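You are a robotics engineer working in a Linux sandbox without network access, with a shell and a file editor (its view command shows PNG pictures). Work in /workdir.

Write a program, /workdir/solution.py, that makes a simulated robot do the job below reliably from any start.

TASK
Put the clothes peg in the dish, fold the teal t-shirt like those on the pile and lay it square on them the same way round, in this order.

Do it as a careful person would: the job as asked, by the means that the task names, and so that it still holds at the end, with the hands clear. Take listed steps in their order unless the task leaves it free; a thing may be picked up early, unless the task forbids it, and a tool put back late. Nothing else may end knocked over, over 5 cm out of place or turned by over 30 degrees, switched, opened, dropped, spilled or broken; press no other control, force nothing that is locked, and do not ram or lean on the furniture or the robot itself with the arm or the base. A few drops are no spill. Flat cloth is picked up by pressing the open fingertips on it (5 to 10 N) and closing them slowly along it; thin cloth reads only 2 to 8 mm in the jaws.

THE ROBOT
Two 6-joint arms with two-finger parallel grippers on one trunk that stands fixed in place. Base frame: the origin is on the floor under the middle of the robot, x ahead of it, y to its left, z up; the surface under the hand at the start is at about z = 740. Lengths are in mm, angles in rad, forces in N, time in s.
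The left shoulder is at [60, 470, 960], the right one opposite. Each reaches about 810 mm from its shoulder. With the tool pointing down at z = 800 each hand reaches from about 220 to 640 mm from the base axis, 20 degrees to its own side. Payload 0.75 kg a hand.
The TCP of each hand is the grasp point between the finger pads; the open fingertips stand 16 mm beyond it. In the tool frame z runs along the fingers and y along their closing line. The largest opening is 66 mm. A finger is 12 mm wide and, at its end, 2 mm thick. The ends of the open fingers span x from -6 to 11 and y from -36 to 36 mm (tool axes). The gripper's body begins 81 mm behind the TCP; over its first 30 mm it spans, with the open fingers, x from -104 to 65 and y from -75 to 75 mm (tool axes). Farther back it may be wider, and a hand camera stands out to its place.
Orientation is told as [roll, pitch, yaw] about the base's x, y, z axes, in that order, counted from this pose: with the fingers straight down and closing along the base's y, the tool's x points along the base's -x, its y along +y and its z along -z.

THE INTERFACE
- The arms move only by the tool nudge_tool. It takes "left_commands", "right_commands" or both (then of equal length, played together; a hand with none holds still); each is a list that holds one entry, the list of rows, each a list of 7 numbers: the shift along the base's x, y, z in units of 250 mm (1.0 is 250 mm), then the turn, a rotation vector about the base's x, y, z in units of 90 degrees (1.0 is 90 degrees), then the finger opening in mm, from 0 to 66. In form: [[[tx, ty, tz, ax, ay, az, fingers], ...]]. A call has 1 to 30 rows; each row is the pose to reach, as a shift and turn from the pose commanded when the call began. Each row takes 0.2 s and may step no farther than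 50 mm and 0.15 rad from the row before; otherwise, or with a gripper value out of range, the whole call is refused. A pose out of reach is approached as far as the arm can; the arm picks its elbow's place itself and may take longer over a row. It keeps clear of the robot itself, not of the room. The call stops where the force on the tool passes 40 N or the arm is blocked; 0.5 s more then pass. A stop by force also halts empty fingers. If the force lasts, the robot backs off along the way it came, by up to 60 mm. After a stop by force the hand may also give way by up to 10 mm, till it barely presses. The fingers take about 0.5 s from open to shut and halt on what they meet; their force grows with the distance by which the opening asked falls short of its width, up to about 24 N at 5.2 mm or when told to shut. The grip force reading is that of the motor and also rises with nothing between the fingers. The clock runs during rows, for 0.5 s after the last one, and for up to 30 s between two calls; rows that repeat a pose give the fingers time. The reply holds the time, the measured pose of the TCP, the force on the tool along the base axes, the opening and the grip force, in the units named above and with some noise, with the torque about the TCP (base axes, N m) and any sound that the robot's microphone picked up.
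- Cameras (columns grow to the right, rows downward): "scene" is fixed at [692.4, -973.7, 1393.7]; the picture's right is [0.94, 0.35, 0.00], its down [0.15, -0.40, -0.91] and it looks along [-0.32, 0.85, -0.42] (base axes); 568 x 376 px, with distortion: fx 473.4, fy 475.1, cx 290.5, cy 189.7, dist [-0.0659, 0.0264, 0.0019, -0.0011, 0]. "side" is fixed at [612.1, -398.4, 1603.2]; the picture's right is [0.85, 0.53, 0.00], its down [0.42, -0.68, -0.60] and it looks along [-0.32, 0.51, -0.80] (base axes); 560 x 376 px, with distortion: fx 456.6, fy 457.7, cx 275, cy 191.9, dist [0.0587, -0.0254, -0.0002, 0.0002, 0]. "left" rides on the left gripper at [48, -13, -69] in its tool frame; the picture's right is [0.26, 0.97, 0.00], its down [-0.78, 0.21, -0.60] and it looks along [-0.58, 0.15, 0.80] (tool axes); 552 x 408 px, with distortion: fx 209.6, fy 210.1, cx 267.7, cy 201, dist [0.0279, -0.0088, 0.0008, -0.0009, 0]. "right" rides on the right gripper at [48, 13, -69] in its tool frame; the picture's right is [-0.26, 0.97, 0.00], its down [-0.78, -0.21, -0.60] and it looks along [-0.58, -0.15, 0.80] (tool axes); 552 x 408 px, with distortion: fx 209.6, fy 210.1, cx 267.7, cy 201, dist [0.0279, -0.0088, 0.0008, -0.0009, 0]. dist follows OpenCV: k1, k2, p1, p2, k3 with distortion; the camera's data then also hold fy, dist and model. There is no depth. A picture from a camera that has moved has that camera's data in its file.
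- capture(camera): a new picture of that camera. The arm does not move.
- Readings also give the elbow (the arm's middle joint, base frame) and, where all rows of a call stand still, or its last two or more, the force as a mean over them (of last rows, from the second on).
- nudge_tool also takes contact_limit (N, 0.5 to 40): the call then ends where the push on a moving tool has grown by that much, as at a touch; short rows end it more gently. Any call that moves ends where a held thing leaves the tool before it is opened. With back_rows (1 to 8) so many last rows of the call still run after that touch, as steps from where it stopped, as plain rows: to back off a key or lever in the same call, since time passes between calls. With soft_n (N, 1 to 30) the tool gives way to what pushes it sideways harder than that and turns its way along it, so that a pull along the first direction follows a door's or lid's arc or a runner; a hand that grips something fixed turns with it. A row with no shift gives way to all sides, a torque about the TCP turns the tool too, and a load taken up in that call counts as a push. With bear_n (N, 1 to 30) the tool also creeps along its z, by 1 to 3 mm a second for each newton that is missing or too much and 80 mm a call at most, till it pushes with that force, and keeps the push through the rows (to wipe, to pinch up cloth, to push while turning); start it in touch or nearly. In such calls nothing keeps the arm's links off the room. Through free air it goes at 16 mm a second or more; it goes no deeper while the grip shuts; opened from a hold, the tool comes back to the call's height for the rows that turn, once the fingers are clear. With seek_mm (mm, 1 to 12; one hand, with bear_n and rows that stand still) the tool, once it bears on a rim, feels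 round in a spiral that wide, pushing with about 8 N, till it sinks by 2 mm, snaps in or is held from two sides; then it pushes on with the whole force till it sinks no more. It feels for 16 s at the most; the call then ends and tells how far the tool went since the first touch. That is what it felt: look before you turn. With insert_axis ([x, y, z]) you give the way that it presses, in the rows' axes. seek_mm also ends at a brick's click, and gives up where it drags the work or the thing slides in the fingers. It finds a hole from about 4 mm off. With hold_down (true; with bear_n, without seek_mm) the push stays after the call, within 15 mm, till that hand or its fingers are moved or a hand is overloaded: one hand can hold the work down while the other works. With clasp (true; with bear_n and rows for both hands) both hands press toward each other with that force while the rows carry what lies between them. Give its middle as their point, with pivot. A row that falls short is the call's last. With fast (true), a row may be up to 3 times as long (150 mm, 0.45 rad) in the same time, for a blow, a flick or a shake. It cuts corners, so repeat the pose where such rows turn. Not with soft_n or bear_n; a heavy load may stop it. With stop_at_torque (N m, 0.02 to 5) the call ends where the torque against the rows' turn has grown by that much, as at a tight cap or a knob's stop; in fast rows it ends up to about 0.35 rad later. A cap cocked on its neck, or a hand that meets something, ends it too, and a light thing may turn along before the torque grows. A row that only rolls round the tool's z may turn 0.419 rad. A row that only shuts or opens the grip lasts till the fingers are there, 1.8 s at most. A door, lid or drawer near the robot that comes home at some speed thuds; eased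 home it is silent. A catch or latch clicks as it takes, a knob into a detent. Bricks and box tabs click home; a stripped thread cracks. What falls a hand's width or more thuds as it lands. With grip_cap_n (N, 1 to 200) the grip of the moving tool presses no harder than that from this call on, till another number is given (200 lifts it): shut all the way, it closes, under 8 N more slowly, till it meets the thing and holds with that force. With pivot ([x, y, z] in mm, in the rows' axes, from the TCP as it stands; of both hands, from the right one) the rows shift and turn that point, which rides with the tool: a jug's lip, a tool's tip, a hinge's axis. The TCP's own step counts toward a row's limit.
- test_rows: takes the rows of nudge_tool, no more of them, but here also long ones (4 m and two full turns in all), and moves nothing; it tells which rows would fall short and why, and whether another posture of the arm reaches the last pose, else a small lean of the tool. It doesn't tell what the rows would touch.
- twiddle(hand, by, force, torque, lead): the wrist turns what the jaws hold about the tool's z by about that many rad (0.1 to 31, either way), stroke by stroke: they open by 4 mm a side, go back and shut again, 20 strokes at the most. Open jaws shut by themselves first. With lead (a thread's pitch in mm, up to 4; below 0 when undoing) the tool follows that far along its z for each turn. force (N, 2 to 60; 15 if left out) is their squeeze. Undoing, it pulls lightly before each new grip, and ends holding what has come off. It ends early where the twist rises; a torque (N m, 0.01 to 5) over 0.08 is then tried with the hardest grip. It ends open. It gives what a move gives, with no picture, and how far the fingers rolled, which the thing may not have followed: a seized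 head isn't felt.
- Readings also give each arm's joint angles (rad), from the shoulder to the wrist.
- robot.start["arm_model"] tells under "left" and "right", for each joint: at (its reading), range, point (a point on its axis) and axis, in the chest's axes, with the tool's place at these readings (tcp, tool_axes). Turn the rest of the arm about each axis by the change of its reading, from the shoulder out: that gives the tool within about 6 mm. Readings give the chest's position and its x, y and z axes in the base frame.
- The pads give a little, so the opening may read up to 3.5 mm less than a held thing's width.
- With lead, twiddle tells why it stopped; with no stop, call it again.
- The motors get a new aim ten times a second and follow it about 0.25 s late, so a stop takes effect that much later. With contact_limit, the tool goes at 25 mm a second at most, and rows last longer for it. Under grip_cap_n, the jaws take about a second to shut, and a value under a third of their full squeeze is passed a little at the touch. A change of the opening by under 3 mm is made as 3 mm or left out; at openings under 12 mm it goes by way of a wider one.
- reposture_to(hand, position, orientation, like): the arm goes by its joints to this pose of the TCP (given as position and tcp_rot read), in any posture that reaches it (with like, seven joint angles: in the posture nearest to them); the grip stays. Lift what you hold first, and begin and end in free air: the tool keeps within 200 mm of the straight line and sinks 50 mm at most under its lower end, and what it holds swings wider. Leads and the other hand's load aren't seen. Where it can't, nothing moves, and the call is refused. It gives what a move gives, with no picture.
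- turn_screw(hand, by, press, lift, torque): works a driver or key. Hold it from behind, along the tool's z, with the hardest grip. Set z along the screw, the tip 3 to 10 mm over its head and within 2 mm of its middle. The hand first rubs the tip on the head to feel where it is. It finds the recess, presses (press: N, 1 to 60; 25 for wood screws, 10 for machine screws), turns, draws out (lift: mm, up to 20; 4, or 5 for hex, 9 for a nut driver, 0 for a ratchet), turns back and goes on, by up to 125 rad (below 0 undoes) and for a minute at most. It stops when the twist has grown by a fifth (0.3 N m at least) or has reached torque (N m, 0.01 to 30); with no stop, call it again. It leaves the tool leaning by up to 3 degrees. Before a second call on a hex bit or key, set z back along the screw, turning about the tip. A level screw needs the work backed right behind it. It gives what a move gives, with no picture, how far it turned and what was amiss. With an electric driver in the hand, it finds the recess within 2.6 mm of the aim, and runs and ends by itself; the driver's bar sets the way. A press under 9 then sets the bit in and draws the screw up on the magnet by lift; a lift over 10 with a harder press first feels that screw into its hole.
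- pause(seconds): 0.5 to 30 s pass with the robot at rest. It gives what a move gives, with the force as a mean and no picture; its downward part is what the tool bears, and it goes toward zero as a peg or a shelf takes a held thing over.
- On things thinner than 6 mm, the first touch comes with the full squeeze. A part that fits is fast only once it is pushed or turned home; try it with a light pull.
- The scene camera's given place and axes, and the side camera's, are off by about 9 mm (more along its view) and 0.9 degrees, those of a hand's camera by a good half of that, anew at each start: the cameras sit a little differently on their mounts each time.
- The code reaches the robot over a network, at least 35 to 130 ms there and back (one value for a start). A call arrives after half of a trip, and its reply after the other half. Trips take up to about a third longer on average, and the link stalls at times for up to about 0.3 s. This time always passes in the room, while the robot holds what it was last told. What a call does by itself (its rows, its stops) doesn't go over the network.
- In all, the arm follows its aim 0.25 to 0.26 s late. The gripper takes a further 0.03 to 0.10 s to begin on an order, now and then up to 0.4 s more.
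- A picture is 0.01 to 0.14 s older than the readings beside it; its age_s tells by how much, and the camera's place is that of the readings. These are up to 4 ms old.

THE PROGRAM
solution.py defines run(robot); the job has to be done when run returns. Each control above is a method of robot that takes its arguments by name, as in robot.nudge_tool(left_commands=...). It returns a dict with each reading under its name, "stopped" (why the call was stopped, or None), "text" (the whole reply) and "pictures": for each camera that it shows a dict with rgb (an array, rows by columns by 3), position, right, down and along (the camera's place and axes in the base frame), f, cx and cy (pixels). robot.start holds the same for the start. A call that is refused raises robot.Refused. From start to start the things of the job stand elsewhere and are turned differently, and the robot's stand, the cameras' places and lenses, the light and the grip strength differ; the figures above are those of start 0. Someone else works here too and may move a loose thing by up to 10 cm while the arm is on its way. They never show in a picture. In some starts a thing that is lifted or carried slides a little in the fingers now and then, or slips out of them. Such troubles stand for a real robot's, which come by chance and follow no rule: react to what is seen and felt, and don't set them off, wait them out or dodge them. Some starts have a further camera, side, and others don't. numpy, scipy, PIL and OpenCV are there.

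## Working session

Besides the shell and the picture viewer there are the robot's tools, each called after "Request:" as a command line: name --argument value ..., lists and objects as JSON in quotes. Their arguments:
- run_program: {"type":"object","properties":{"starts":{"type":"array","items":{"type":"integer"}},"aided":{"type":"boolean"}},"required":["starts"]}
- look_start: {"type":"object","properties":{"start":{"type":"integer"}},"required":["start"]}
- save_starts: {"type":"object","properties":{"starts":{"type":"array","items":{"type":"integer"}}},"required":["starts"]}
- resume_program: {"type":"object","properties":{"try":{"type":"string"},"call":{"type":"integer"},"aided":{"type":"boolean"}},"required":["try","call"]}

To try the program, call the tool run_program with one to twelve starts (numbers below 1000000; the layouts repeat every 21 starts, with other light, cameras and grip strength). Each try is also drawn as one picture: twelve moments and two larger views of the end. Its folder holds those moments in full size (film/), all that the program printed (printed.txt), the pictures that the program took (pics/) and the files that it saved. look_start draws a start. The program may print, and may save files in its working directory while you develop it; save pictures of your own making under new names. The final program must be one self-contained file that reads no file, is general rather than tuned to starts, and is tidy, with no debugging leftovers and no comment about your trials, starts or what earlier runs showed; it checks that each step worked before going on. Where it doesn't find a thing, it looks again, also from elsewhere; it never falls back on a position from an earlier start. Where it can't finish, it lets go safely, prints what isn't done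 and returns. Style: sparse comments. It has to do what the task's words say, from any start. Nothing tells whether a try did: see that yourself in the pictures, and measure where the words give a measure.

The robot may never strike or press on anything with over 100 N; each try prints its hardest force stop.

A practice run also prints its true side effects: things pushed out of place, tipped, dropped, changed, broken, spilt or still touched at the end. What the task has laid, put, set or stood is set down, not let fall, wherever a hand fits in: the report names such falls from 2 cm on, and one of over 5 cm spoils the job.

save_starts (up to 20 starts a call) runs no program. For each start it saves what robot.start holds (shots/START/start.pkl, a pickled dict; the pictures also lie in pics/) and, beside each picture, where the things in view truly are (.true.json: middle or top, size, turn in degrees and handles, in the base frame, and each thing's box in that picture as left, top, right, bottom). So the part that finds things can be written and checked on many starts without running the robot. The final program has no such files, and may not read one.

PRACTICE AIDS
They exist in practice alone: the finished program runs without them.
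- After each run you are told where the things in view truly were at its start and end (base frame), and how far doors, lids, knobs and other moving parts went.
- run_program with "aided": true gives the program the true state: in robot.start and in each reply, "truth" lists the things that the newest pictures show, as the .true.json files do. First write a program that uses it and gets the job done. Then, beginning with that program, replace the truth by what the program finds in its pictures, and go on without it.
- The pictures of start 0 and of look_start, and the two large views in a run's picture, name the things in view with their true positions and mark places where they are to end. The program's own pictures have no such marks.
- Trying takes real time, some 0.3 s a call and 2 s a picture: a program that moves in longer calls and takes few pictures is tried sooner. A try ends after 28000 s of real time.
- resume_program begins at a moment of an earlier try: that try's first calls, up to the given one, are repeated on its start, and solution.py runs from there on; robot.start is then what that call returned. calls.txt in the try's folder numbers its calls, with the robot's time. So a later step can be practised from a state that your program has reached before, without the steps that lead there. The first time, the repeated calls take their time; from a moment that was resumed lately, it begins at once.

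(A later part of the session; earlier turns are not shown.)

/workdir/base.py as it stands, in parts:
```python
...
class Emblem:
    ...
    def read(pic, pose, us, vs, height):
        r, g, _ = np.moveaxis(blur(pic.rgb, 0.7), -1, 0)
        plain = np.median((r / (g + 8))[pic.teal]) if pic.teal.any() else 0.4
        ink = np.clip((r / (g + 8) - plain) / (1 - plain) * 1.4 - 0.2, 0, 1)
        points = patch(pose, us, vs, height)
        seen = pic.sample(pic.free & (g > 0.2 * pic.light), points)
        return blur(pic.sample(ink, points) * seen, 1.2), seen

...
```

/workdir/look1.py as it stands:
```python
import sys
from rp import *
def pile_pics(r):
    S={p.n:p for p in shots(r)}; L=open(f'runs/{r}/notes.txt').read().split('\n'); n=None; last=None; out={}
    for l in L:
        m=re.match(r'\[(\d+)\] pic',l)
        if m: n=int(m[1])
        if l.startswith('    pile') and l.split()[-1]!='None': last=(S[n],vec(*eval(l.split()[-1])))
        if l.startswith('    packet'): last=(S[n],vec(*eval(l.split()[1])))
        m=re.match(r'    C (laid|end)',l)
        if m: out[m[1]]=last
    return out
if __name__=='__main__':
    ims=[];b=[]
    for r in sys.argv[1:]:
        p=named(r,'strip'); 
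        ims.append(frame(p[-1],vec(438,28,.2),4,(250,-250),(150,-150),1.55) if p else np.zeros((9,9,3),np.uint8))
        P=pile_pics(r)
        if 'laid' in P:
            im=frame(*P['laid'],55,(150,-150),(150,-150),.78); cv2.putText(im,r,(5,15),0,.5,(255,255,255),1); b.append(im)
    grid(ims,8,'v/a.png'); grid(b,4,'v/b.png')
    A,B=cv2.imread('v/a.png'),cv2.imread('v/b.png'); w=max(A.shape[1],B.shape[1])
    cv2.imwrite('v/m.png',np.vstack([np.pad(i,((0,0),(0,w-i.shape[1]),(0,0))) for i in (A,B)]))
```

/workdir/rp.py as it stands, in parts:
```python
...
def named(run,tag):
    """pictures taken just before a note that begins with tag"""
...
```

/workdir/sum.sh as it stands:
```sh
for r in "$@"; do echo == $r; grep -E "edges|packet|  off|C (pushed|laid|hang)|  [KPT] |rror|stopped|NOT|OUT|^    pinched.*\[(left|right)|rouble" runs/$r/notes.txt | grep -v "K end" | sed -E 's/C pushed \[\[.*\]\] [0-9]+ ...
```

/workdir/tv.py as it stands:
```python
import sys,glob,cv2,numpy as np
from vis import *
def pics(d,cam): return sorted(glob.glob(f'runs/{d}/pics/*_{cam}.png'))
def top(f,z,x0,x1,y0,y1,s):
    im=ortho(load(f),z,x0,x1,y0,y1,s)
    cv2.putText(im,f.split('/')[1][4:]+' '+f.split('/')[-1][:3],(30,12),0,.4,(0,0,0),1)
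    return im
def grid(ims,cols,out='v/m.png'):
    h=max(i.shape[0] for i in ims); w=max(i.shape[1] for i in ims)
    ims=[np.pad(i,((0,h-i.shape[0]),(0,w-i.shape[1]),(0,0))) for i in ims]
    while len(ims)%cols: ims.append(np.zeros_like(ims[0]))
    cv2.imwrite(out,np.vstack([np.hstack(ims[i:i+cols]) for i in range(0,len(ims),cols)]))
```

Request:
run_program --starts '[24,28,29,30,32,34,36,65]' --aided true

```text
start 24: the program ran to its end; ended at 231 s after 141 calls; force stops 0; side effects: none; picture: runs/019_start24/film.png
truly, at the start (base frame, mm): clothes peg middle [244.0, -123.0, 748.0], turned 8.0 degrees; class dish top [495.0, 510.0, 745.0], turned -90.0 degrees; teal t-shirt middle [418.0, 140.0, 742.0], its own corners (two of the hem, then the upper outer ends) [[187.0, 307.0, 742.0], [187.0, -26.0, 742.0], [533.0, -112.0, 743.0], [533.0, 392.0, 743.0]], the middle of its top edge [621.0, 140.0, 742.0], 100% lying open; dish middle [495.0, 510.0, 755.0], turned -90.0 degrees; folded teal t-shirt middle [309.0, 528.0, 771.0], turned -93.0 degrees; folded teal t-shirt middle [307.0, 528.0, 750.0], turned -96.0 degrees; napkin middle [390.0, -280.0, 755.0], its own corners [[386.0, -188.0, 741.0], [346.0, -274.0, 741.0], [385.0, -437.0, 741.0], [519.0, -251.0, 741.0]], 31% lying open; flavour card middle [205.0, -360.0, 773.0], turned -90.0 degrees
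truly, at the end (base frame, mm): clothes peg middle [505.0, 506.0, 753.0], turned -91.0 degrees; class dish top [500.0, 511.0, 745.0], turned -93.0 degrees; teal t-shirt middle [307.0, 545.0, 795.0], its own corners (two of the hem, then the upper outer ends) [[403.0, 581.0, 787.0], [396.0, 488.0, 786.0], [361.0, 544.0, 786.0], [374.0, 515.0, 799.0]], the middle of its top edge [420.0, 568.0, 783.0], 28% lying open; napkin middle [390.0, -280.0, 755.0], its own corners [[386.0, -188.0, 741.0], [346.0, -274.0, 741.0], [385.0, -437.0, 741.0], [519.0, -251.0, 741.0]], 31% lying open; flavour card middle [205.0, -360.0, 773.0], turned -90.0 degrees; iced petit four middle [227.0, -480.0, 764.0], turned -96.0 degrees; folded teal t-shirt middle [309.0, 542.0, 771.0], turned -88.0 degrees; iced petit four middle [227.0, -557.0, 763.0], turned -92.0 degrees; folded teal t-shirt middle [312.0, 539.0, 750.0], turned -88.0 degrees; sample plate middle [227.0, -595.0, 743.0], turned -90.0 degrees; dish middle [500.0, 511.0, 755.0], turned -93.0 degrees; iced petit four middle [227.0, -634.0, 763.0], turned -86.0 degrees; door lever middle [-11.0, 722.0, 1021.0], turned to -0.0 degrees (shut 0.0, open 40.0); leaflet middle [669.0, -560.0, 873.0], turned -90.0 degrees
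truly, parts that move: door lever turns from 0 (shut) to 40 (open) degrees: -0 at the start, -0 to -0 on the way, -0 at the end

start 28: the program ran to its end; ended at 186 s after 119 calls; force stops 0; side effects: none; picture: runs/019_start28/film.png
truly, at the start (base frame, mm): clothes peg middle [335.0, -157.0, 748.0], turned 113.0 degrees; class dish top [545.0, 460.0, 745.0], turned -90.0 degrees; teal t-shirt middle [468.0, 90.0, 742.0], its own corners (two of the hem, then the upper outer ends) [[237.0, 257.0, 742.0], [237.0, -76.0, 742.0], [583.0, -162.0, 743.0], [583.0, 342.0, 743.0]], the middle of its top edge [671.0, 90.0, 742.0], 100% lying open; folded teal t-shirt middle [365.0, 445.0, 771.0], turned -86.0 degrees; folded teal t-shirt middle [366.0, 450.0, 750.0], turned -89.0 degrees; dish middle [545.0, 460.0, 755.0], turned -90.0 degrees; napkin middle [440.0, -330.0, 755.0], its own corners [[436.0, -238.0, 741.0], [396.0, -324.0, 741.0], [435.0, -487.0, 741.0], [569.0, -301.0, 741.0]], 31% lying open
truly, at the end (base frame, mm): clothes peg middle [542.0, 456.0, 753.0], turned 90.0 degrees; class dish top [545.0, 460.0, 745.0], turned -90.0 degrees; teal t-shirt middle [359.0, 450.0, 797.0], its own corners (two of the hem, then the upper outer ends) [[440.0, 467.0, 791.0], [450.0, 396.0, 786.0], [420.0, 448.0, 786.0], [413.0, 388.0, 805.0]], the middle of its top edge [474.0, 459.0, 783.0], 27% lying open; flavour card middle [255.0, -410.0, 773.0], turned -90.0 degrees; napkin middle [440.0, -330.0, 755.0], its own corners [[436.0, -238.0, 741.0], [396.0, -324.0, 741.0], [435.0, -487.0, 741.0], [569.0, -301.0, 741.0]], 31% lying open; iced petit four middle [277.0, -530.0, 764.0], turned -96.0 degrees; folded teal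 t-shirt middle [363.0, 450.0, 771.0], turned -90.0 degrees; folded teal t-shirt middle [365.0, 445.0, 750.0], turned -90.0 degrees; iced petit four middle [277.0, -607.0, 763.0], turned -92.0 degrees; dish middle [545.0, 460.0, 755.0], turned -90.0 degrees; sample plate middle [277.0, -645.0, 743.0], turned -90.0 degrees; door lever middle [39.0, 672.0, 1021.0], turned to -0.0 degrees (shut 0.0, open 40.0); iced petit four middle [277.0, -684.0, 763.0], turned -86.0 degrees
truly, parts that move: door lever turns from 0 (shut) to 40 (open) degrees: -0 at the start, -0 to -0 on the way, -0 at the end

start 29: the program ran to its end; ended at 210 s after 136 calls; force stops 0; side effects: none; picture: runs/019_start29/film.png
truly, at the start (base frame, mm): clothes peg middle [282.0, -152.0, 748.0], turned 2.0 degrees; class dish top [545.0, 460.0, 745.0], turned -90.0 degrees; teal t-shirt middle [468.0, 90.0, 742.0], its own corners (two of the hem, then the upper outer ends) [[237.0, 256.0, 742.0], [237.0, -77.0, 742.0], [583.0, -163.0, 743.0], [583.0, 342.0, 743.0]], the middle of its top edge [671.0, 90.0, 742.0], 100% lying open; folded teal t-shirt middle [357.0, 453.0, 771.0], turned -93.0 degrees; folded teal t-shirt middle [355.0, 453.0, 750.0], turned -96.0 degrees; dish middle [545.0, 460.0, 755.0], turned -90.0 degrees
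truly, at the end (base frame, mm): clothes peg middle [535.0, 456.0, 753.0], turned -87.0 degrees; class dish top [541.0, 460.0, 745.0], turned -88.0 degrees; teal t-shirt middle [356.0, 463.0, 796.0], its own corners (two of the hem, then the upper outer ends) [[459.0, 530.0, 786.0], [447.0, 410.0, 789.0], [407.0, 460.0, 791.0], [438.0, 452.0, 791.0]], the middle of its top edge [464.0, 451.0, 783.0], 28% lying open; flavour card middle [255.0, -410.0, 773.0], turned -90.0 degrees; napkin middle [440.0, -330.0, 755.0], its own corners [[436.0, -238.0, 741.0], [396.0, -324.0, 741.0], [434.0, -487.0, 741.0], [569.0, -301.0, 741.0]], 31% lying open; iced petit four middle [277.0, -530.0, 764.0], turned -96.0 degrees; folded teal t-shirt middle [365.0, 449.0, 771.0], turned -92.0 degrees; folded teal t-shirt middle [365.0, 442.0, 750.0], turned -92.0 degrees; iced petit four middle [277.0, -607.0, 763.0], turned -92.0 degrees; dish middle [541.0, 460.0, 755.0], turned -88.0 degrees; door lever middle [39.0, 672.0, 1021.0], turned to -0.0 degrees (shut 0.0, open 40.0); sample plate middle [277.0, -645.0, 743.0], turned -90.0 degrees; iced petit four middle [277.0, -684.0, 763.0], turned -86.0 degrees
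truly, parts that move: door lever turns from 0 (shut) to 40 (open) degrees: -0 at the start, -0 to -0 on the way, -0 at the end

start 30: the program ran to its end; ended at 232 s after 142 calls; force stops 0; side effects: none; picture: runs/019_start30/film.png
truly, at the start (base frame, mm): clothes peg middle [328.0, -193.0, 748.0], turned 7.0 degrees; class dish top [545.0, 460.0, 745.0], turned -90.0 degrees; teal t-shirt middle [468.0, 90.0, 742.0], its own corners (two of the hem, then the upper outer ends) [[237.0, 256.0, 742.0], [237.0, -77.0, 742.0], [583.0, -163.0, 743.0], [583.0, 342.0, 743.0]], the middle of its top edge [671.0, 90.0, 742.0], 100% lying open; folded teal t-shirt middle [350.0, 447.0, 771.0], turned -88.0 degrees; folded teal t-shirt middle [348.0, 450.0, 750.0], turned -91.0 degrees; dish middle [545.0, 460.0, 755.0], turned -90.0 degrees; napkin middle [440.0, -330.0, 755.0], its own corners [[436.0, -238.0, 741.0], [396.0, -324.0, 741.0], [434.0, -487.0, 741.0], [569.0, -301.0, 741.0]], 31% lying open; flavour card middle [255.0, -410.0, 773.0], turned -90.0 degrees
truly, at the end (base frame, mm): clothes peg middle [531.0, 448.0, 753.0], turned -90.0 degrees; class dish top [541.0, 461.0, 745.0], turned -88.0 degrees; teal t-shirt middle [340.0, 447.0, 793.0], its own corners (two of the hem, then the upper outer ends) [[430.0, 484.0, 791.0], [415.0, 361.0, 765.0], [459.0, 416.0, 782.0], [384.0, 419.0, 802.0]], the middle of its top edge [451.0, 491.0, 793.0], 30% lying open; flavour card middle [255.0, -410.0, 773.0], turned -90.0 degrees; napkin middle [440.0, -330.0, 755.0], its own corners [[436.0, -238.0, 741.0], [396.0, -324.0, 741.0], [434.0, -487.0, 741.0], [569.0, -301.0, 741.0]], 31% lying open; iced petit four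 middle [277.0, -530.0, 764.0], turned -96.0 degrees; folded teal t-shirt middle [345.0, 467.0, 771.0], turned -85.0 degrees; folded teal t-shirt middle [352.0, 455.0, 750.0], turned -87.0 degrees; iced petit four middle [277.0, -607.0, 763.0], turned -92.0 degrees; dish middle [541.0, 461.0, 755.0], turned -88.0 degrees; door lever middle [39.0, 672.0, 1021.0], turned to -0.0 degrees (shut 0.0, open 40.0); sample plate middle [277.0, -645.0, 743.0], turned -90.0 degrees; iced petit four middle [277.0, -684.0, 763.0], turned -86.0 degrees
truly, parts that move: door lever turns from 0 (shut) to 40 (open) degrees: -0 at the start, -0 to -0 on the way, -0 at the end

start 32: the program ran to its end; ended at 209 s after 133 calls; force stops 0; side effects: none; picture: runs/019_start32/film.png
truly, at the start (base frame, mm): clothes peg middle [276.0, -212.0, 748.0], turned -70.0 degrees; class dish top [545.0, 460.0, 745.0], turned -90.0 degrees; teal t-shirt middle [468.0, 90.0, 742.0], its own corners (two of the hem, then the upper outer ends) [[237.0, 256.0, 742.0], [237.0, -77.0, 742.0], [583.0, -163.0, 743.0], [583.0, 342.0, 743.0]], the middle of its top edge [671.0, 90.0, 742.0], 100% lying open; folded teal t-shirt middle [367.0, 454.0, 771.0], turned -88.0 degrees; folded teal t-shirt middle [365.0, 458.0, 750.0], turned -91.0 degrees; dish middle [545.0, 460.0, 755.0], turned -90.0 degrees; napkin middle [440.0, -330.0, 755.0], its own corners [[436.0, -238.0, 741.0], [396.0, -324.0, 741.0], [434.0, -487.0, 741.0], [569.0, -301.0, 741.0]], 31% lying open
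truly, at the end (base frame, mm): clothes peg middle [543.0, 449.0, 753.0], turned -91.0 degrees; class dish top [545.0, 460.0, 745.0], turned -90.0 degrees; teal t-shirt middle [366.0, 463.0, 793.0], its own corners (two of the hem, then the upper outer ends) [[466.0, 531.0, 790.0], [481.0, 381.0, 781.0], [424.0, 493.0, 787.0], [429.0, 448.0, 799.0]], the middle of its top edge [468.0, 462.0, 788.0], 29% lying open; flavour card middle [255.0, -410.0, 773.0], turned -90.0 degrees; napkin middle [440.0, -330.0, 755.0], its own corners [[436.0, -238.0, 741.0], [396.0, -324.0, 741.0], [434.0, -487.0, 741.0], [569.0, -301.0, 741.0]], 31% lying open; iced petit four middle [277.0, -530.0, 764.0], turned -96.0 degrees; folded teal t-shirt middle [369.0, 454.0, 771.0], turned -90.0 degrees; folded teal t-shirt middle [372.0, 449.0, 750.0], turned -90.0 degrees; iced petit four middle [277.0, -607.0, 763.0], turned -92.0 degrees; dish middle [545.0, 460.0, 755.0], turned -90.0 degrees; sample plate middle [277.0, -645.0, 743.0], turned -90.0 degrees; door lever middle [39.0, 672.0, 1021.0], turned to -0.0 degrees (shut 0.0, open 40.0); iced petit four middle [277.0, -684.0, 763.0], turned -86.0 degrees
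truly, parts that move: door lever turns from 0 (shut) to 40 (open) degrees: -0 at the start, -0 to -0 on the way, -0 at the end

start 34: the program ran to its end; ended at 254 s after 152 calls; force stops 0; side effects: none; picture: runs/019_start34/film.png
truly, at the start (base frame, mm): clothes peg middle [287.0, -173.0, 748.0], turned -17.0 degrees; class dish top [495.0, 460.0, 745.0], turned -90.0 degrees; teal t-shirt middle [418.0, 90.0, 742.0], its own corners (two of the hem, then the upper outer ends) [[187.0, 257.0, 742.0], [187.0, -76.0, 742.0], [533.0, -162.0, 743.0], [533.0, 342.0, 743.0]], the middle of its top edge [621.0, 90.0, 742.0], 100% lying open; folded teal t-shirt middle [310.0, 419.0, 771.0], turned -93.0 degrees; folded teal t-shirt middle [308.0, 419.0, 750.0], turned -96.0 degrees; dish middle [495.0, 460.0, 755.0], turned -90.0 degrees; napkin middle [390.0, -330.0, 755.0], its own corners [[386.0, -238.0, 741.0], [346.0, -324.0, 741.0], [385.0, -487.0, 741.0], [519.0, -301.0, 741.0]], 31% lying open
truly, at the end (base frame, mm): clothes peg middle [500.0, 452.0, 753.0], turned -90.0 degrees; class dish top [495.0, 460.0, 745.0], turned -90.0 degrees; teal t-shirt middle [317.0, 426.0, 793.0], its own corners (two of the hem, then the upper outer ends) [[401.0, 515.0, 790.0], [376.0, 323.0, 747.0], [371.0, 396.0, 787.0], [405.0, 426.0, 783.0]], the middle of its top edge [435.0, 425.0, 771.0], 33% lying open; napkin middle [390.0, -330.0, 755.0], its own corners [[386.0, -238.0, 741.0], [346.0, -324.0, 741.0], [385.0, -487.0, 741.0], [519.0, -301.0, 741.0]], 31% lying open; flavour card middle [205.0, -410.0, 773.0], turned -90.0 degrees; iced petit four middle [227.0, -530.0, 764.0], turned -96.0 degrees; folded teal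 t-shirt middle [313.0, 431.0, 771.0], turned -89.0 degrees; folded teal t-shirt middle [312.0, 423.0, 750.0], turned -87.0 degrees; iced petit four middle [227.0, -607.0, 763.0], turned -92.0 degrees; dish middle [495.0, 460.0, 755.0], turned -90.0 degrees; sample plate middle [227.0, -645.0, 743.0], turned -90.0 degrees; door lever middle [-11.0, 672.0, 1021.0], turned to -0.0 degrees (shut 0.0, open 40.0)
truly, parts that move: door lever turns from 0 (shut) to 40 (open) degrees: -0 at the start, -0 to -0 on the way, -0 at the end

start 36: the program ran to its end; ended at 249 s after 150 calls; force stops 0; side effects: none; picture: runs/019_start36/film.png
truly, at the start (base frame, mm): clothes peg middle [277.0, -178.0, 748.0], turned 3.0 degrees; class dish top [545.0, 560.0, 745.0], turned -90.0 degrees; teal t-shirt middle [468.0, 190.0, 742.0], its own corners (two of the hem, then the upper outer ends) [[237.0, 356.0, 742.0], [237.0, 23.0, 742.0], [583.0, -63.0, 743.0], [583.0, 442.0, 743.0]], the middle of its top edge [671.0, 190.0, 742.0], 100% lying open; folded teal t-shirt middle [354.0, 557.0, 771.0], turned -89.0 degrees; folded teal t-shirt middle [353.0, 560.0, 750.0], turned -92.0 degrees; napkin middle [440.0, -230.0, 755.0], its own corners [[436.0, -138.0, 741.0], [396.0, -224.0, 741.0], [434.0, -387.0, 741.0], [569.0, -201.0, 741.0]], 31% lying open; dish middle [545.0, 560.0, 755.0], turned -90.0 degrees; flavour card middle [255.0, -310.0, 773.0], turned -90.0 degrees
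truly, at the end (base frame, mm): clothes peg middle [551.0, 550.0, 753.0], turned -92.0 degrees; class dish top [550.0, 560.0, 745.0], turned -90.0 degrees; teal t-shirt middle [351.0, 567.0, 795.0], its own corners (two of the hem, then the upper outer ends) [[464.0, 610.0, 791.0], [452.0, 541.0, 794.0], [373.0, 631.0, 791.0], [404.0, 523.0, 804.0]], the middle of its top edge [460.0, 587.0, 791.0], 27% lying open; flavour card middle [255.0, -310.0, 773.0], turned -90.0 degrees; iced petit four middle [277.0, -430.0, 764.0], turned -96.0 degrees; napkin middle [440.0, -230.0, 755.0], its own corners [[436.0, -138.0, 741.0], [396.0, -224.0, 741.0], [434.0, -387.0, 741.0], [569.0, -201.0, 741.0]], 31% lying open; iced petit four middle [277.0, -507.0, 763.0], turned -92.0 degrees; folded teal t-shirt middle [353.0, 561.0, 771.0], turned -88.0 degrees; sample plate middle [277.0, -545.0, 743.0], turned -90.0 degrees; folded teal t-shirt middle [365.0, 559.0, 750.0], turned -88.0 degrees; iced petit four middle [277.0, -584.0, 763.0], turned -86.0 degrees; dish middle [550.0, 560.0, 755.0], turned -90.0 degrees; door lever middle [39.0, 772.0, 1021.0], turned to -0.0 degrees (shut 0.0, open 40.0); iced petit four middle [277.0, -661.0, 763.0], turned -87.0 degrees
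truly, parts that move: door lever turns from 0 (shut) to 40 (open) degrees: -0 at the start, -0 to -0 on the way, -0 at the end

start 65: the program ran to its end; ended at 234 s after 140 calls; force stops 0; side effects: none; picture: runs/019_start65/film.png
truly, at the start (base frame, mm): clothes peg middle [289.0, -187.0, 748.0], turned 62.0 degrees; class dish top [545.0, 560.0, 745.0], turned -90.0 degrees; teal t-shirt middle [468.0, 190.0, 742.0], its own corners (two of the hem, then the upper outer ends) [[237.0, 356.0, 742.0], [237.0, 23.0, 742.0], [583.0, -63.0, 743.0], [583.0, 442.0, 743.0]], the middle of its top edge [671.0, 190.0, 742.0], 100% lying open; folded teal t-shirt middle [354.0, 548.0, 771.0], turned -87.0 degrees; napkin middle [440.0, -230.0, 755.0], its own corners [[436.0, -138.0, 741.0], [396.0, -224.0, 741.0], [434.0, -387.0, 741.0], [569.0, -201.0, 741.0]], 31% lying open; folded teal t-shirt middle [354.0, 553.0, 750.0], turned -90.0 degrees; flavour card middle [255.0, -310.0, 773.0], turned -90.0 degrees; dish middle [545.0, 560.0, 755.0], turned -90.0 degrees
truly, at the end (base frame, mm): clothes peg middle [533.0, 548.0, 753.0], turned 88.0 degrees; class dish top [540.0, 559.0, 745.0], turned -91.0 degrees; teal t-shirt middle [353.0, 553.0, 795.0], its own corners (two of the hem, then the upper outer ends) [[467.0, 620.0, 795.0], [462.0, 528.0, 794.0], [388.0, 571.0, 786.0], [416.0, 540.0, 800.0]], the middle of its top edge [456.0, 548.0, 793.0], 28% lying open; flavour card middle [255.0, -310.0, 773.0], turned -90.0 degrees; iced petit four middle [277.0, -430.0, 764.0], turned -96.0 degrees; napkin middle [440.0, -230.0, 755.0], its own corners [[436.0, -138.0, 741.0], [396.0, -224.0, 741.0], [434.0, -387.0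, 741.0], [569.0, -201.0, 741.0]], 31% lying open; iced petit four middle [277.0, -507.0, 763.0], turned -92.0 degrees; folded teal t-shirt middle [362.0, 547.0, 771.0], turned -89.0 degrees; sample plate middle [277.0, -545.0, 743.0], turned -90.0 degrees; folded teal t-shirt middle [368.0, 543.0, 750.0], turned -89.0 degrees; iced petit four middle [277.0, -584.0, 763.0], turned -86.0 degrees; dish middle [540.0, 559.0, 755.0], turned -91.0 degrees; door lever middle [39.0, 772.0, 1021.0], turned to -0.0 degrees (shut 0.0, open 40.0); iced petit four middle [277.0, -661.0, 763.0], turned -87.0 degrees
truly, parts that move: door lever turns from 0 (shut) to 40 (open) degrees: -0 at the start, -0 to -0 on the way, -0 at the end
```

```bash
cd /workdir && bash sum.sh $(cd runs; ls -d 019_*) | grep -v -E "^pushed|^T closed|^T pressed" | cut -c1-120; rm -f v/m.png;  python3 look1.py $(cd runs; ls -d 019_*)
```

```text
== 019_start24
edges [[90,86,86,89,nan],[93,92,93,90,91]]
P pressed left [[207,66],0.03] 0.69 0.18 [218,64]
P pressed right [[211,-37],0.27] 0.74 0.17 [214,-65]
P closed left [[177,78],0.33] 0.68 0.18 [219,60]
P closed right [[176,-98],0.02] 0.66 0.17 [217,-63]
off left:1.04 right:-1.86 64
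C hang [[-5.4,15,70],[-20,-32,74],[-27,-3.4,123],[31,-45,120],[34,-5.6,67]] 1023 [4.8,4.5] 
packet [325,227,0.05] [[9.7,4.7],0.07] 0.88 [[-6.0,-14],[14,16]]
C laid [[96,31,47],[85,-63,46],[53,-4.8,46],[64,-34,60],[112,16,43]] 820
K laid [[-89,-89],[103,-84],[103,104],[-93,82]] [-1.00,0.05] 0.28
== 019_start28
edges [[87,84,83,83,91],[77,79,79,76,77]]
P pressed left [[210,29],0.03] 0.71 0.18 [215,61]
P pressed right [[212,-38],0.24] 0.77 0.20 [214,-54]
P closed left [[177,71],0.05] 0.63 0.18 [216,59]
P closed right [[254,-37],0.27] 0.66 0.20 [216,-53]
off left:-0.95 right:-3.1 54
C hang [[-20,22,69],[-13,0.06,61],[-9.7,19,100],[28,-48,110],[34,28,57]] 1014 [4.3,5.8] 
packet [373,230,0.00] [[9.5,5.0],0.10] 0.87 [[-2.0,-4.0],[16,6.0]]
C laid [[78,12,51],[87,-59,46],[58,-7.0,46],[50,-67,65],[111,4.0,43]] 819
K laid [[99,-96],[107,91],[-100,78],[-100,-75]] [-4.0,-4.0] 0.27
== 019_start29
edges [[nan,82,87,91,nan],[99,92,87,81,76]]
P pressed left [[205,34],-0.03] 0.70 0.12 [214,63]
P pressed right [[216,-82],0.06] 0.81 0.12 [213,-74]
P closed left [[195,100],-0.03] 0.75 0.12 [215,60]
P closed right [[247,-32],0.20] 0.66 0.12 [217,-72]
off left:-3.9 right:-2.4 66
C hang [[-7.2,88,56],[-29,1.87,44],[-21,22,106],[6.8,7.1,78],[15,19,54]] 1008 [3.1,4.5] 
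packet [331,239,-0.06] [[10,-3.8],0.01] 0.91 [[-6.0,2.0],[2.0,30]]
C laid [[92,80,48],[84,-41,49],[43,7.0,51],[74,1.17,52],[99,0.92,43]] 821
K laid [[101,-77],[76,125],[-102,89],[-104,-84]] [-7.5,7.5] 0.28
== 019_start30
pinched left:[634,179,740] [right] [4.7,2.0]
edges [[94,95,91,90,nan],[81,81,80,79,79]]
P pressed left [[214,68],0.06] 0.80 0.06 [216,66]
P pressed right [[206,-33],0.20] 0.72 0.12 [214,-51]
P closed left [[248,39],0.20] 0.76 0.06 [220,63]
P closed right [[220,-45],0.12] 0.75 0.12 [218,-51]
off left:-0.54 right:-1.61 62
C hang [[-20,32,51],[-10,-28,55],[-31,-1.98,84],[20,-32,106],[3.3,36,50]] 1007 [5.1,3.1] 
packet [354,237,-0.00] [[3.9,-14],0.13] 0.92 [[-16,-34],[14,-2.0]]
C laid [[87,3.0,51],[65,-104,20],[110,-67,42],[34,-58,63],[109,8.0,53]] 815
K laid [[78,-140],[117,59],[-99,69],[-111,-88]] [-6.0,-25] 0.31
== 019_start32
edges [[93,90,88,88,nan],[84,85,84,84,85]]
P pressed left [[174,36],0.29] 0.69 0.18 [215,62]
P pressed right [[217,-71],0.20] 0.75 0.23 [213,-61]
P closed left [[176,49],0.33] 0.66 0.18 [218,59]
P closed right [[173,-73],0.08] 0.67 0.23 [214,-59]
off left:-1.76 right:-1.93 62
C hang [[-0.05,48,38],[-19,-59,33],[9.5,22,98],[35,-27,96],[41,-18,60]] 1005 [7.1,4.1] 
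packet [355,241,-0.01] [[6.1,-1.54],0.07] 0.89 [[0.00,-10],[8.0,26]]
C laid [[98,73,50],[112,-75,39],[56,34,47],[61,-11,59],[100,3.7,48]] 816
K laid [[-95,-90],[117,-76],[77,116],[-104,83]] [-2.1,5.0] 0.29
== 019_start34
pinched  [right] [3.0,1.80]
pinched  [right] [3.0,2.3]
edges [[nan,80,82,87,94],[123,116,105,94,83]]
P pressed left [[202,36],-0.07] 0.77 0.00 [214,65]
P pressed right [[229,-88],-0.10] 0.71 0.03 [216,-80]
P closed left [[191,67],0.15] 0.73 0.00 [216,65]
P closed right [[178,-73],-0.12] 0.64 0.03 [217,-77]
off left:-2.1 right:-0.22 74
C hang [[-5.1,87,79],[-13,-74,68],[3.9,-20,100],[18,0.73,82],[49,12,46]] 1015 [3.2,6.4] 
packet [322,245,0.11] [[18,-8.8],-0.05] 0.91 [[0.00,-30],[20,18]]
C laid [[89,80,51],[61,-104,12],[57,-39,48],[92,-8.6,43],[121,-12,32]] 821
K laid [[-94,-107],[111,-100],[101,113],[-87,92]] [3.1,-8.4] 0.33
== 019_start36
pinched left:[633,274,740] [right] [3.2,2.2]
edges [[85,84,81,84,nan],[93,89,84,79,78]]
P pressed left [[222,57],0.23] 0.69 0.15 [218,63]
P pressed right [[219,-60],0.12] 0.65 0.18 [215,-60]
P closed left [[248,42],0.30] 0.64 0.15 [219,60]
P closed right [[178,-64],0.03] 0.68 0.18 [216,-58]
off left:2.7 right:-2.3 58
C hang [[-6.2,15,30],[9.2,-35,59],[2.5,43,132],[41,-66,133],[30,-16,66]] 1014 [4.7,5.4] 
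packet [370,230,-0.03] [[5.2,6.7],0.12] 0.82 [[2.0,-8.0],[14,-2.0]]
C laid [[113,40,51],[99,-29,54],[23,65,51],[50,-45,64],[109,18,52]] 822
K laid [[-89,-80],[103,-73],[97,104],[-93,78]] [-1.03,1.98] 0.27
== 019_start65
edges [[nan,90,87,85,nan],[86,87,88,88,88]]
P pressed left [[215,51],0.20] 0.70 0.12 [216,55]
P pressed right [[215,-50],0.08] 0.76 0.12 [215,-62]
P closed left [[236,40],0.27] 0.62 0.12 [218,53]
P closed right [[178,-65],0.14] 0.65 0.12 [218,-59]
off left:-0.69 right:-1.09 64
C hang [[-25,56,22],[11,-15,40],[-18,9.6,112],[33,-14,93],[46,-25,63]] 1003 [7.4,4.6] 
packet [348,243,0.03] [[-0.92,-18],0.06] 0.82 [[-6.0,-16],[2.0,4.0]]
C laid [[105,67,55],[99,-24,54],[27,19,46],[54,-12,60],[93,-4.2,53]] 819
K laid [[-102,-87],[82,-97],[104,79],[-101,84]] [-8.9,2.3] 0.28
```

View /workdir/v/m.png

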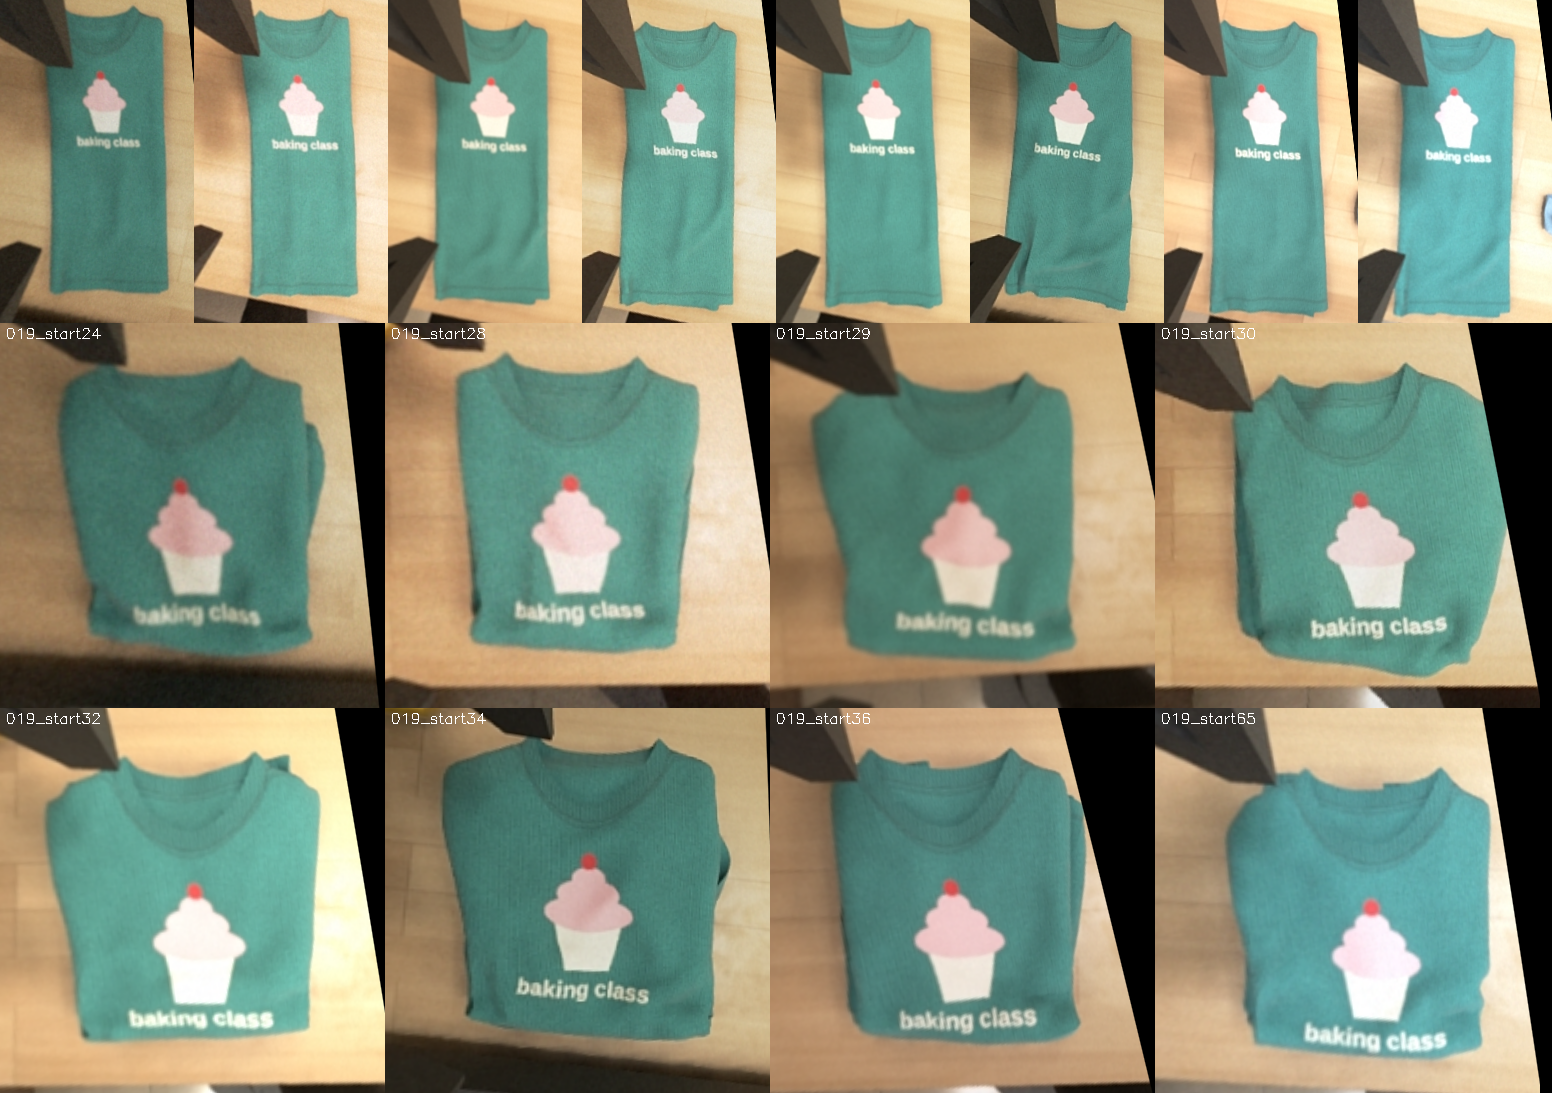

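```bash
cd /workdir && cat > t6.py <<'E'
import re,sys,glob,numpy as np
np.set_printoptions(suppress=True,linewidth=200)
for d in sorted(sum((glob.glob(f'runs/{r}_*') for r in sys.argv[1:]),[])):
    T=open(d+'/notes.txt').read()
    a,b=(np.array(eval(re.findall(rf'T {k} (\S+)',T)[-1]),float) for k in('pressed','closed'))
    m=re.findall(r'look (left|right) (\S+) twist (\S+).*\n.*\n    middle',T)
    F=re.findall(r'pinch<take_cloth t=\d+ \|l \S+ lag=(\S+) F=(\S+) gap=(\S+) \|r \S+ lag=(\S+) F=(\S+) gap=(\S+)',T)[-2]
    print(d[5:],str((b-a).round().astype(int).tolist()).replace(' ',''),[x[1] for x in m],*F)
E
python3 t6.py 019; python3 - <<'E'
from rp import *
ims=[]
for r in('019_start29','019_start30','019_start32'):
    ims+=[cv2.resize(p.rgb[:,:,::-1],None,fx=.7,fy=.7,interpolation=cv2.INTER_AREA) for p in named(r,'P ')]
grid(ims,4,'v/m.png')
E
```

```text
019_start24 [[20,13],[18,-5],[-10,-1],[-12,-2],[-12,-4]] ['None', '[0.94,0.58]'] -2,1,-9 -2,2,9 5.1 -1,-2,-14 -3,-2,7 4.5
019_start28 [[22,7],[22,-7],[-13,5],[-15,0],[-14,0]] ['None', '[0.52,-0.21]'] -0,0,-6 -1,1,7 4.4 0,1,-10 -3,-3,8 6.2
019_start29 [[19,15],[17,1],[-7,1],[-11,-2],[-10,0]] ['[-2.0,0.14]', '[-3.9,1.13]'] 2,-0,-5 -1,2,7 3.5 -1,0,-13 5,3,10 4.9
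019_start30 [[24,9],[19,-3],[-11,2],[-4,2],[-8,6]] ['[1.79,0.78]', '[-1.49,0.47]'] -4,-1,-8 2,0,10 5.5 -3,1,-12 1,-1,8 3.5
019_start32 [[21,14],[11,2],[-13,2],[-14,1],[-16,0]] ['[-2.8,-0.37]', '[-0.09,0.07]'] -1,1,-7 -3,3,10 8.2 1,0,-12 -1,-0,9 4.8
019_start34 [[16,8],[19,2],[-10,-3],[-14,-2],[-15,-4]] ['[-2.4,0.22]', '[2.9,-1.16]'] 1,-1,-6 -3,3,7 3.2 -1,-1,-13 -2,-1,10 7.1
019_start36 [[13,2],[13,-4],[-13,0],[-14,0],[-15,0]] ['[3.2,-1.21]', '[2.9,-0.67]'] -4,0,-6 -1,1,7 5.0 1,0,-11 -7,-7,9 6.1
019_start65 [[19,5],[19,-3],[-6,-2],[-13,-2],[-11,-7]] ['[1.26,-0.30]', '[-0.53,0.54]'] -2,1,-7 2,-2,9 8.4 -2,-2,-13 -3,-3,9 5.3
```

View /workdir/v/m.png

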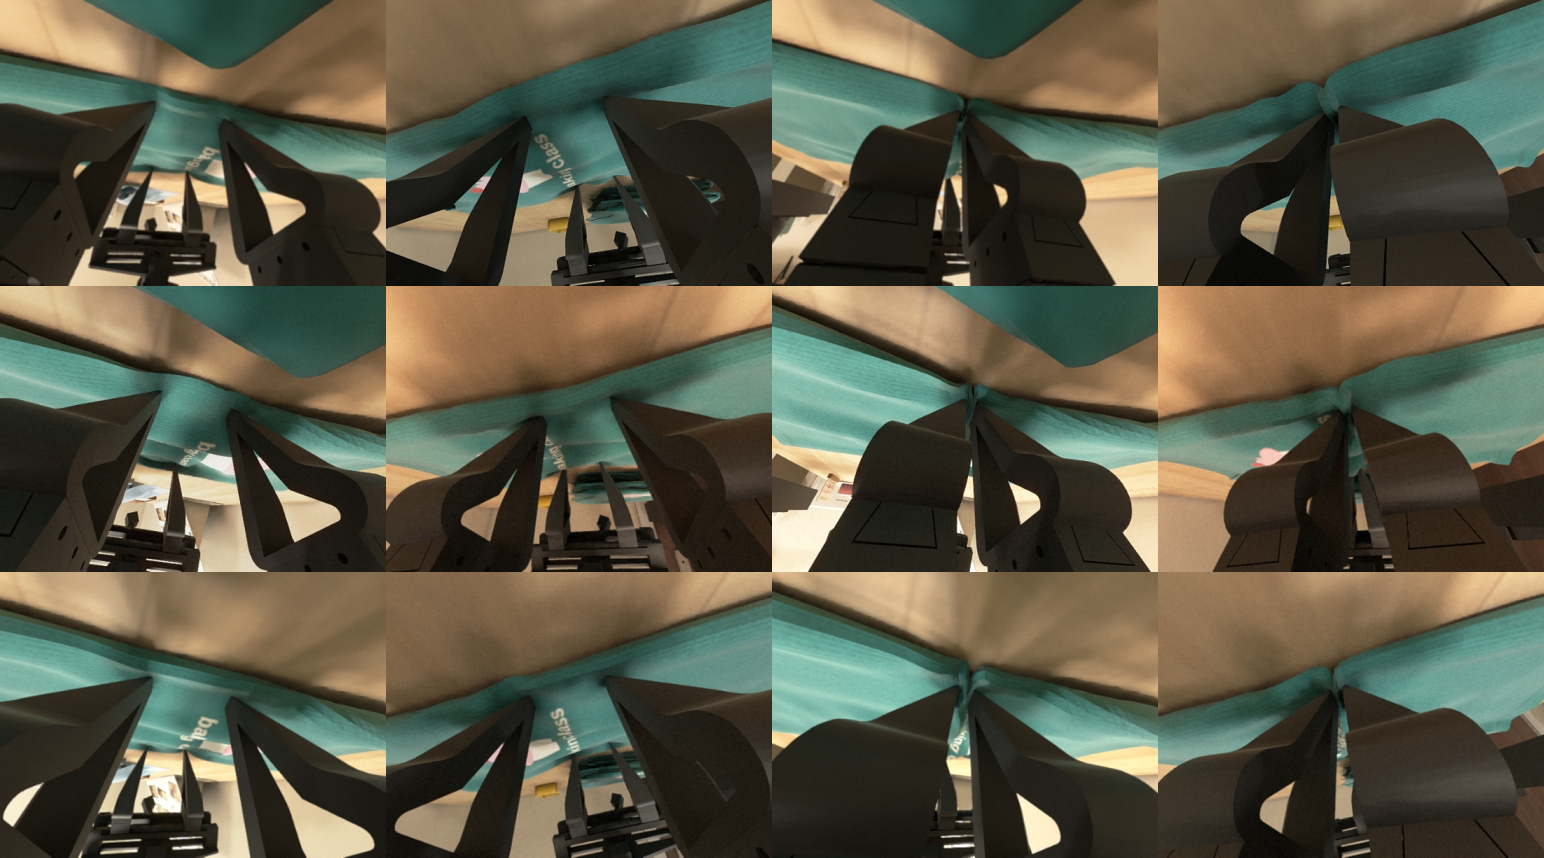

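```bash
cd /workdir && cat > t7.py <<'E'
import re,sys,glob,numpy as np
R={}
for d in sorted(sum((glob.glob(f'runs/{r}_*') for r in sys.argv[1:]),[])):
    try: L=open(d+'/notes.txt').read().split('\n')
    except: continue
    kind=None; rows=[]
    for l in L:
        if l.startswith('    shirt at'): kind='shirt'
        if l.startswith('    middle'): kind='mid'
        if 'pinch<take' in l: rows.append(l)
        if l.startswith('    pinched') and len(rows)>=3:
            P=lambda l:{m[0]:[*eval(m[1]),*eval(m[2]),*eval(m[3]),float(m[4])] for m in re.findall(r'\|(\w) (\S+) lag=(\S+) F=(\S+) gap=(\S+)',l)}
            a,b=P(rows[-2]),P(rows[-1])
            for h in a: R.setdefault((kind,h),[]).append((b[h][9],a[h][5],a[h][8],a[h][2]-740,d[5:8]+'_'+d[14:]))
            rows=[]
for k,v in R.items():
    v.sort(); print(k,len(v)); print(' '.join(f'{g}/{l}/{f}/{z}' for g,l,f,z,n in v)); A=np.array([x[:4] for x in v],float); print(np.corrcoef(A.T)[0].round(2),[x[4] for x in v[:8]])
E
python3 t7.py 016 017 018 019
```

```text
('shirt', 'l') 28
2.9/-6/10/3 3.0/-9/8/3 3.0/-8/10/2 3.0/-7/9/3 3.1/-12/12/2 3.1/-9/9/2 3.2/-8/9/3 3.2/-7/9/3 3.2/-6/9/4 3.2/-4/8/4 3.4/-10/10/5 3.4/-9/9/2 3.4/-7/9/2 3.4/-7/10/2 3.5/-13/13/2 3.5/-9/9/2 3.5/-9/10/2 3.5/-7/9/4 3.5/-5/4/3 3.6/-9/9/7 3.6/-9/10/1 3.7/-10/10/2 3.8/-10/9/7 4.1/-11/8/5 4.2/-11/8/2 4.7/-8/9/4 4.8/-11/10/2 4.8/-8/10/2
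[ 1.   -0.32 -0.02  0.05] ['018_36', '018_34', '019_34', '017_43', '018_29', '017_29', '016_43', '016_25']
('shirt', 'r') 61
1.8/-12/8/0 2.0/-10/7/3 2.1/-13/12/-1 2.2/-14/11/1 2.3/-12/9/-1 2.3/-11/7/3 2.4/-14/11/5 2.9/-14/9/1 2.9/-13/8/1 2.9/-5/4/-1 3.0/-16/14/2 3.0/-15/10/0 3.0/-14/10/1 3.0/-14/12/3 3.1/-15/9/4 3.1/-15/10/1 3.1/-15/15/1 3.1/-14/11/4 3.1/-14/11/5 3.1/-13/9/4 3.1/-13/11/2 3.1/-13/11/4 3.1/-11/8/6 3.1/-11/9/3 3.1/-9/9/3 3.2/-18/13/-2 3.2/-17/11/-2 3.2/-17/13/2 3.2/-16/12/-1 3.2/-16/12/2 3.2/-16/12/2 3.2/-15/12/2 3.2/-14/10/0 3.2/-14/11/-1 3.2/-13/9/-1 3.2/-13/9/0 3.2/-13/11/4 3.2/-13/12/3 3.2/-12/7/-2 3.2/-9/7/3 3.4/-17/14/2 3.4/-16/12/2 3.4/-15/11/4 3.4/-14/9/4 3.4/-14/11/2 3.4/-13/8/4 3.4/-13/10/3 3.4/-12/9/3 3.4/-11/9/2 3.5/-17/9/-2 3.5/-15/10/6 3.5/-15/11/2 3.5/-12/9/5 3.5/-12/11/4 3.6/-15/9/2 3.7/-15/13/1 3.8/-10/7/-2 3.9/-12/11/0 4.1/-16/13/2 4.2/-16/14/5 5.8/-15/10/3
[ 1.   -0.26  0.21  0.14] ['019_34', '019_30', '018_34', '019_36', '019_34', '018_30', '018_29', '017_36']
('mid', 'l') 28
3.2/-6/7/1 3.5/-7/9/2 3.5/-5/7/4 4.1/-8/8/6 4.1/-8/9/9 4.3/-9/8/9 4.3/-6/3/9 4.3/-6/7/6 4.6/-6/7/1 4.7/-8/8/6 4.7/-6/7/11 4.7/-5/6/9 4.8/-16/10/6 4.8/-8/9/5 5.0/-5/5/11 5.1/-9/9/6 5.1/-8/10/8 5.1/-6/8/9 5.4/-6/6/5 5.5/-6/8/8 5.8/-5/9/4 5.9/-11/12/4 6.1/-7/9/12 6.1/-5/7/11 7.4/-8/8/7 7.5/-7/10/5 7.6/-8/8/9 7.7/-7/9/9
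[ 1.   -0.07  0.3   0.32] ['019_34', '018_29', '019_29', '017_26', '017_43', '017_65', '016_65', '019_28']
('mid', 'r') 30
2.7/-12/8/5 3.2/-13/8/4 3.5/-16/9/13 3.5/-12/8/10 3.8/-15/9/4 4.1/-10/10/6 4.2/-12/8/14 4.3/-14/10/2 4.3/-12/8/1 4.3/-11/6/1 4.4/-12/9/4 4.5/-14/7/4 4.8/-12/10/7 4.9/-13/10/14 5.0/-13/9/9 5.0/-11/10/6 5.0/-5/4/9 5.3/-13/8/9 5.3/-13/9/5 5.4/-13/8/9 5.4/-10/9/6 5.5/-11/8/10 5.8/-11/9/1 6.2/-12/11/8 6.2/-10/8/6 6.9/-13/10/2 7.1/-12/9/2 7.7/-19/13/8 8.2/-7/6/5 8.3/-15/10/5
[ 1.    0.01  0.24 -0.13] ['017_43', '017_24', '018_29', '019_30', '018_24', '016_43', '017_29', '017_26']
```

```bash
cd /workdir && cat > t8.py <<'E'
import re,sys,glob,numpy as np
for d in sorted(sum((glob.glob(f'runs/{r}_*') for r in sys.argv[1:]),[])):
    L=open(d+'/notes.txt').read().split('\n'); w={}; o=[]; pend={}
    for l in L:
        m=re.match(r'    look (\w+) (\S+)',l)
        if m: w[m[1]]=m[2]
        m=re.match(r'    shirt at (\w+)',l)
        if m: pend[m[1]]=w[m[1]]
        if l.startswith('    pinched'):
            g=eval(l.split()[-1])
            for h,x in pend.items(): o.append(f"{h[0]}{x}:{g[h=='right']}")
            pend={}
    print(d[5:],*o)
E
python3 t8.py 018 019
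```

```text
018_start24 l[-0.42,3.2]:3.5 r[-1.06,-0.74]:3.5 r[-0.49,0.97]:3.2
018_start28 l[-0.38,1.41]:3.8 r[0.53,-0.49]:3.2 r[0.66,0.10]:3.5
018_start29 l[-2.7,-1.26]:3.1 r[-2.8,-0.85]:3.5 r[-2.8,-1.32]:2.4
018_start30 l[2.1,-0.25]:3.5 r[2.5,-0.59]:2.3 r[2.5,-0.95]:3.1
018_start32 l[-0.50,-1.11]:3.7 r[-0.70,0.09]:3.1 r[-0.28,0.29]:3.1
018_start34 l[-2.7,0.55]:3.0 r[2.8,0.98]:3.2 r[2.3,0.20]:2.1 r[2.2,-0.40]:3.2
018_start36 l[3.8,-1.11]:2.9 r[-0.15,1.69]:2.9 r[1.13,-0.14]:3.2
018_start65 l[2.6,-1.94]:3.4 r[1.46,-0.27]:3.4 r[1.16,-0.31]:3.4
019_start24 lNone:3.5 r[-1.31,-0.39]:3.2 r[-0.62,0.70]:3.2
019_start28 l[-0.37,1.00]:3.6 r[0.27,-0.56]:3.2 r[1.39,0.17]:3.2
019_start29 l[-2.6,-1.38]:3.5 r[-2.7,-0.79]:3.1 r[-2.7,-1.30]:3.5
019_start30 l[2.1,-0.05]:4.7 r[2.6,-0.60]:2.0 r[2.4,0.02]:3.1 r[2.6,-1.04]:3.1
019_start32 l[-0.51,-1.03]:3.4 r[-0.39,0.07]:3.4 r[-0.65,0.28]:3.4
019_start34 l[-2.7,0.65]:3.0 r[2.3,-0.07]:3.0 r[2.3,0.56]:1.8 r[2.4,0.32]:2.3 r[2.3,0.10]:3.9
019_start36 l[3.9,-0.99]:3.2 r[-0.08,1.76]:2.2 r[-0.28,-0.37]:5.8 r[0.38,0.14]:3.2
019_start65 l[2.4,-2.2]:4.8 r[1.57,-0.26]:3.4 r[1.23,-0.25]:3.1
```

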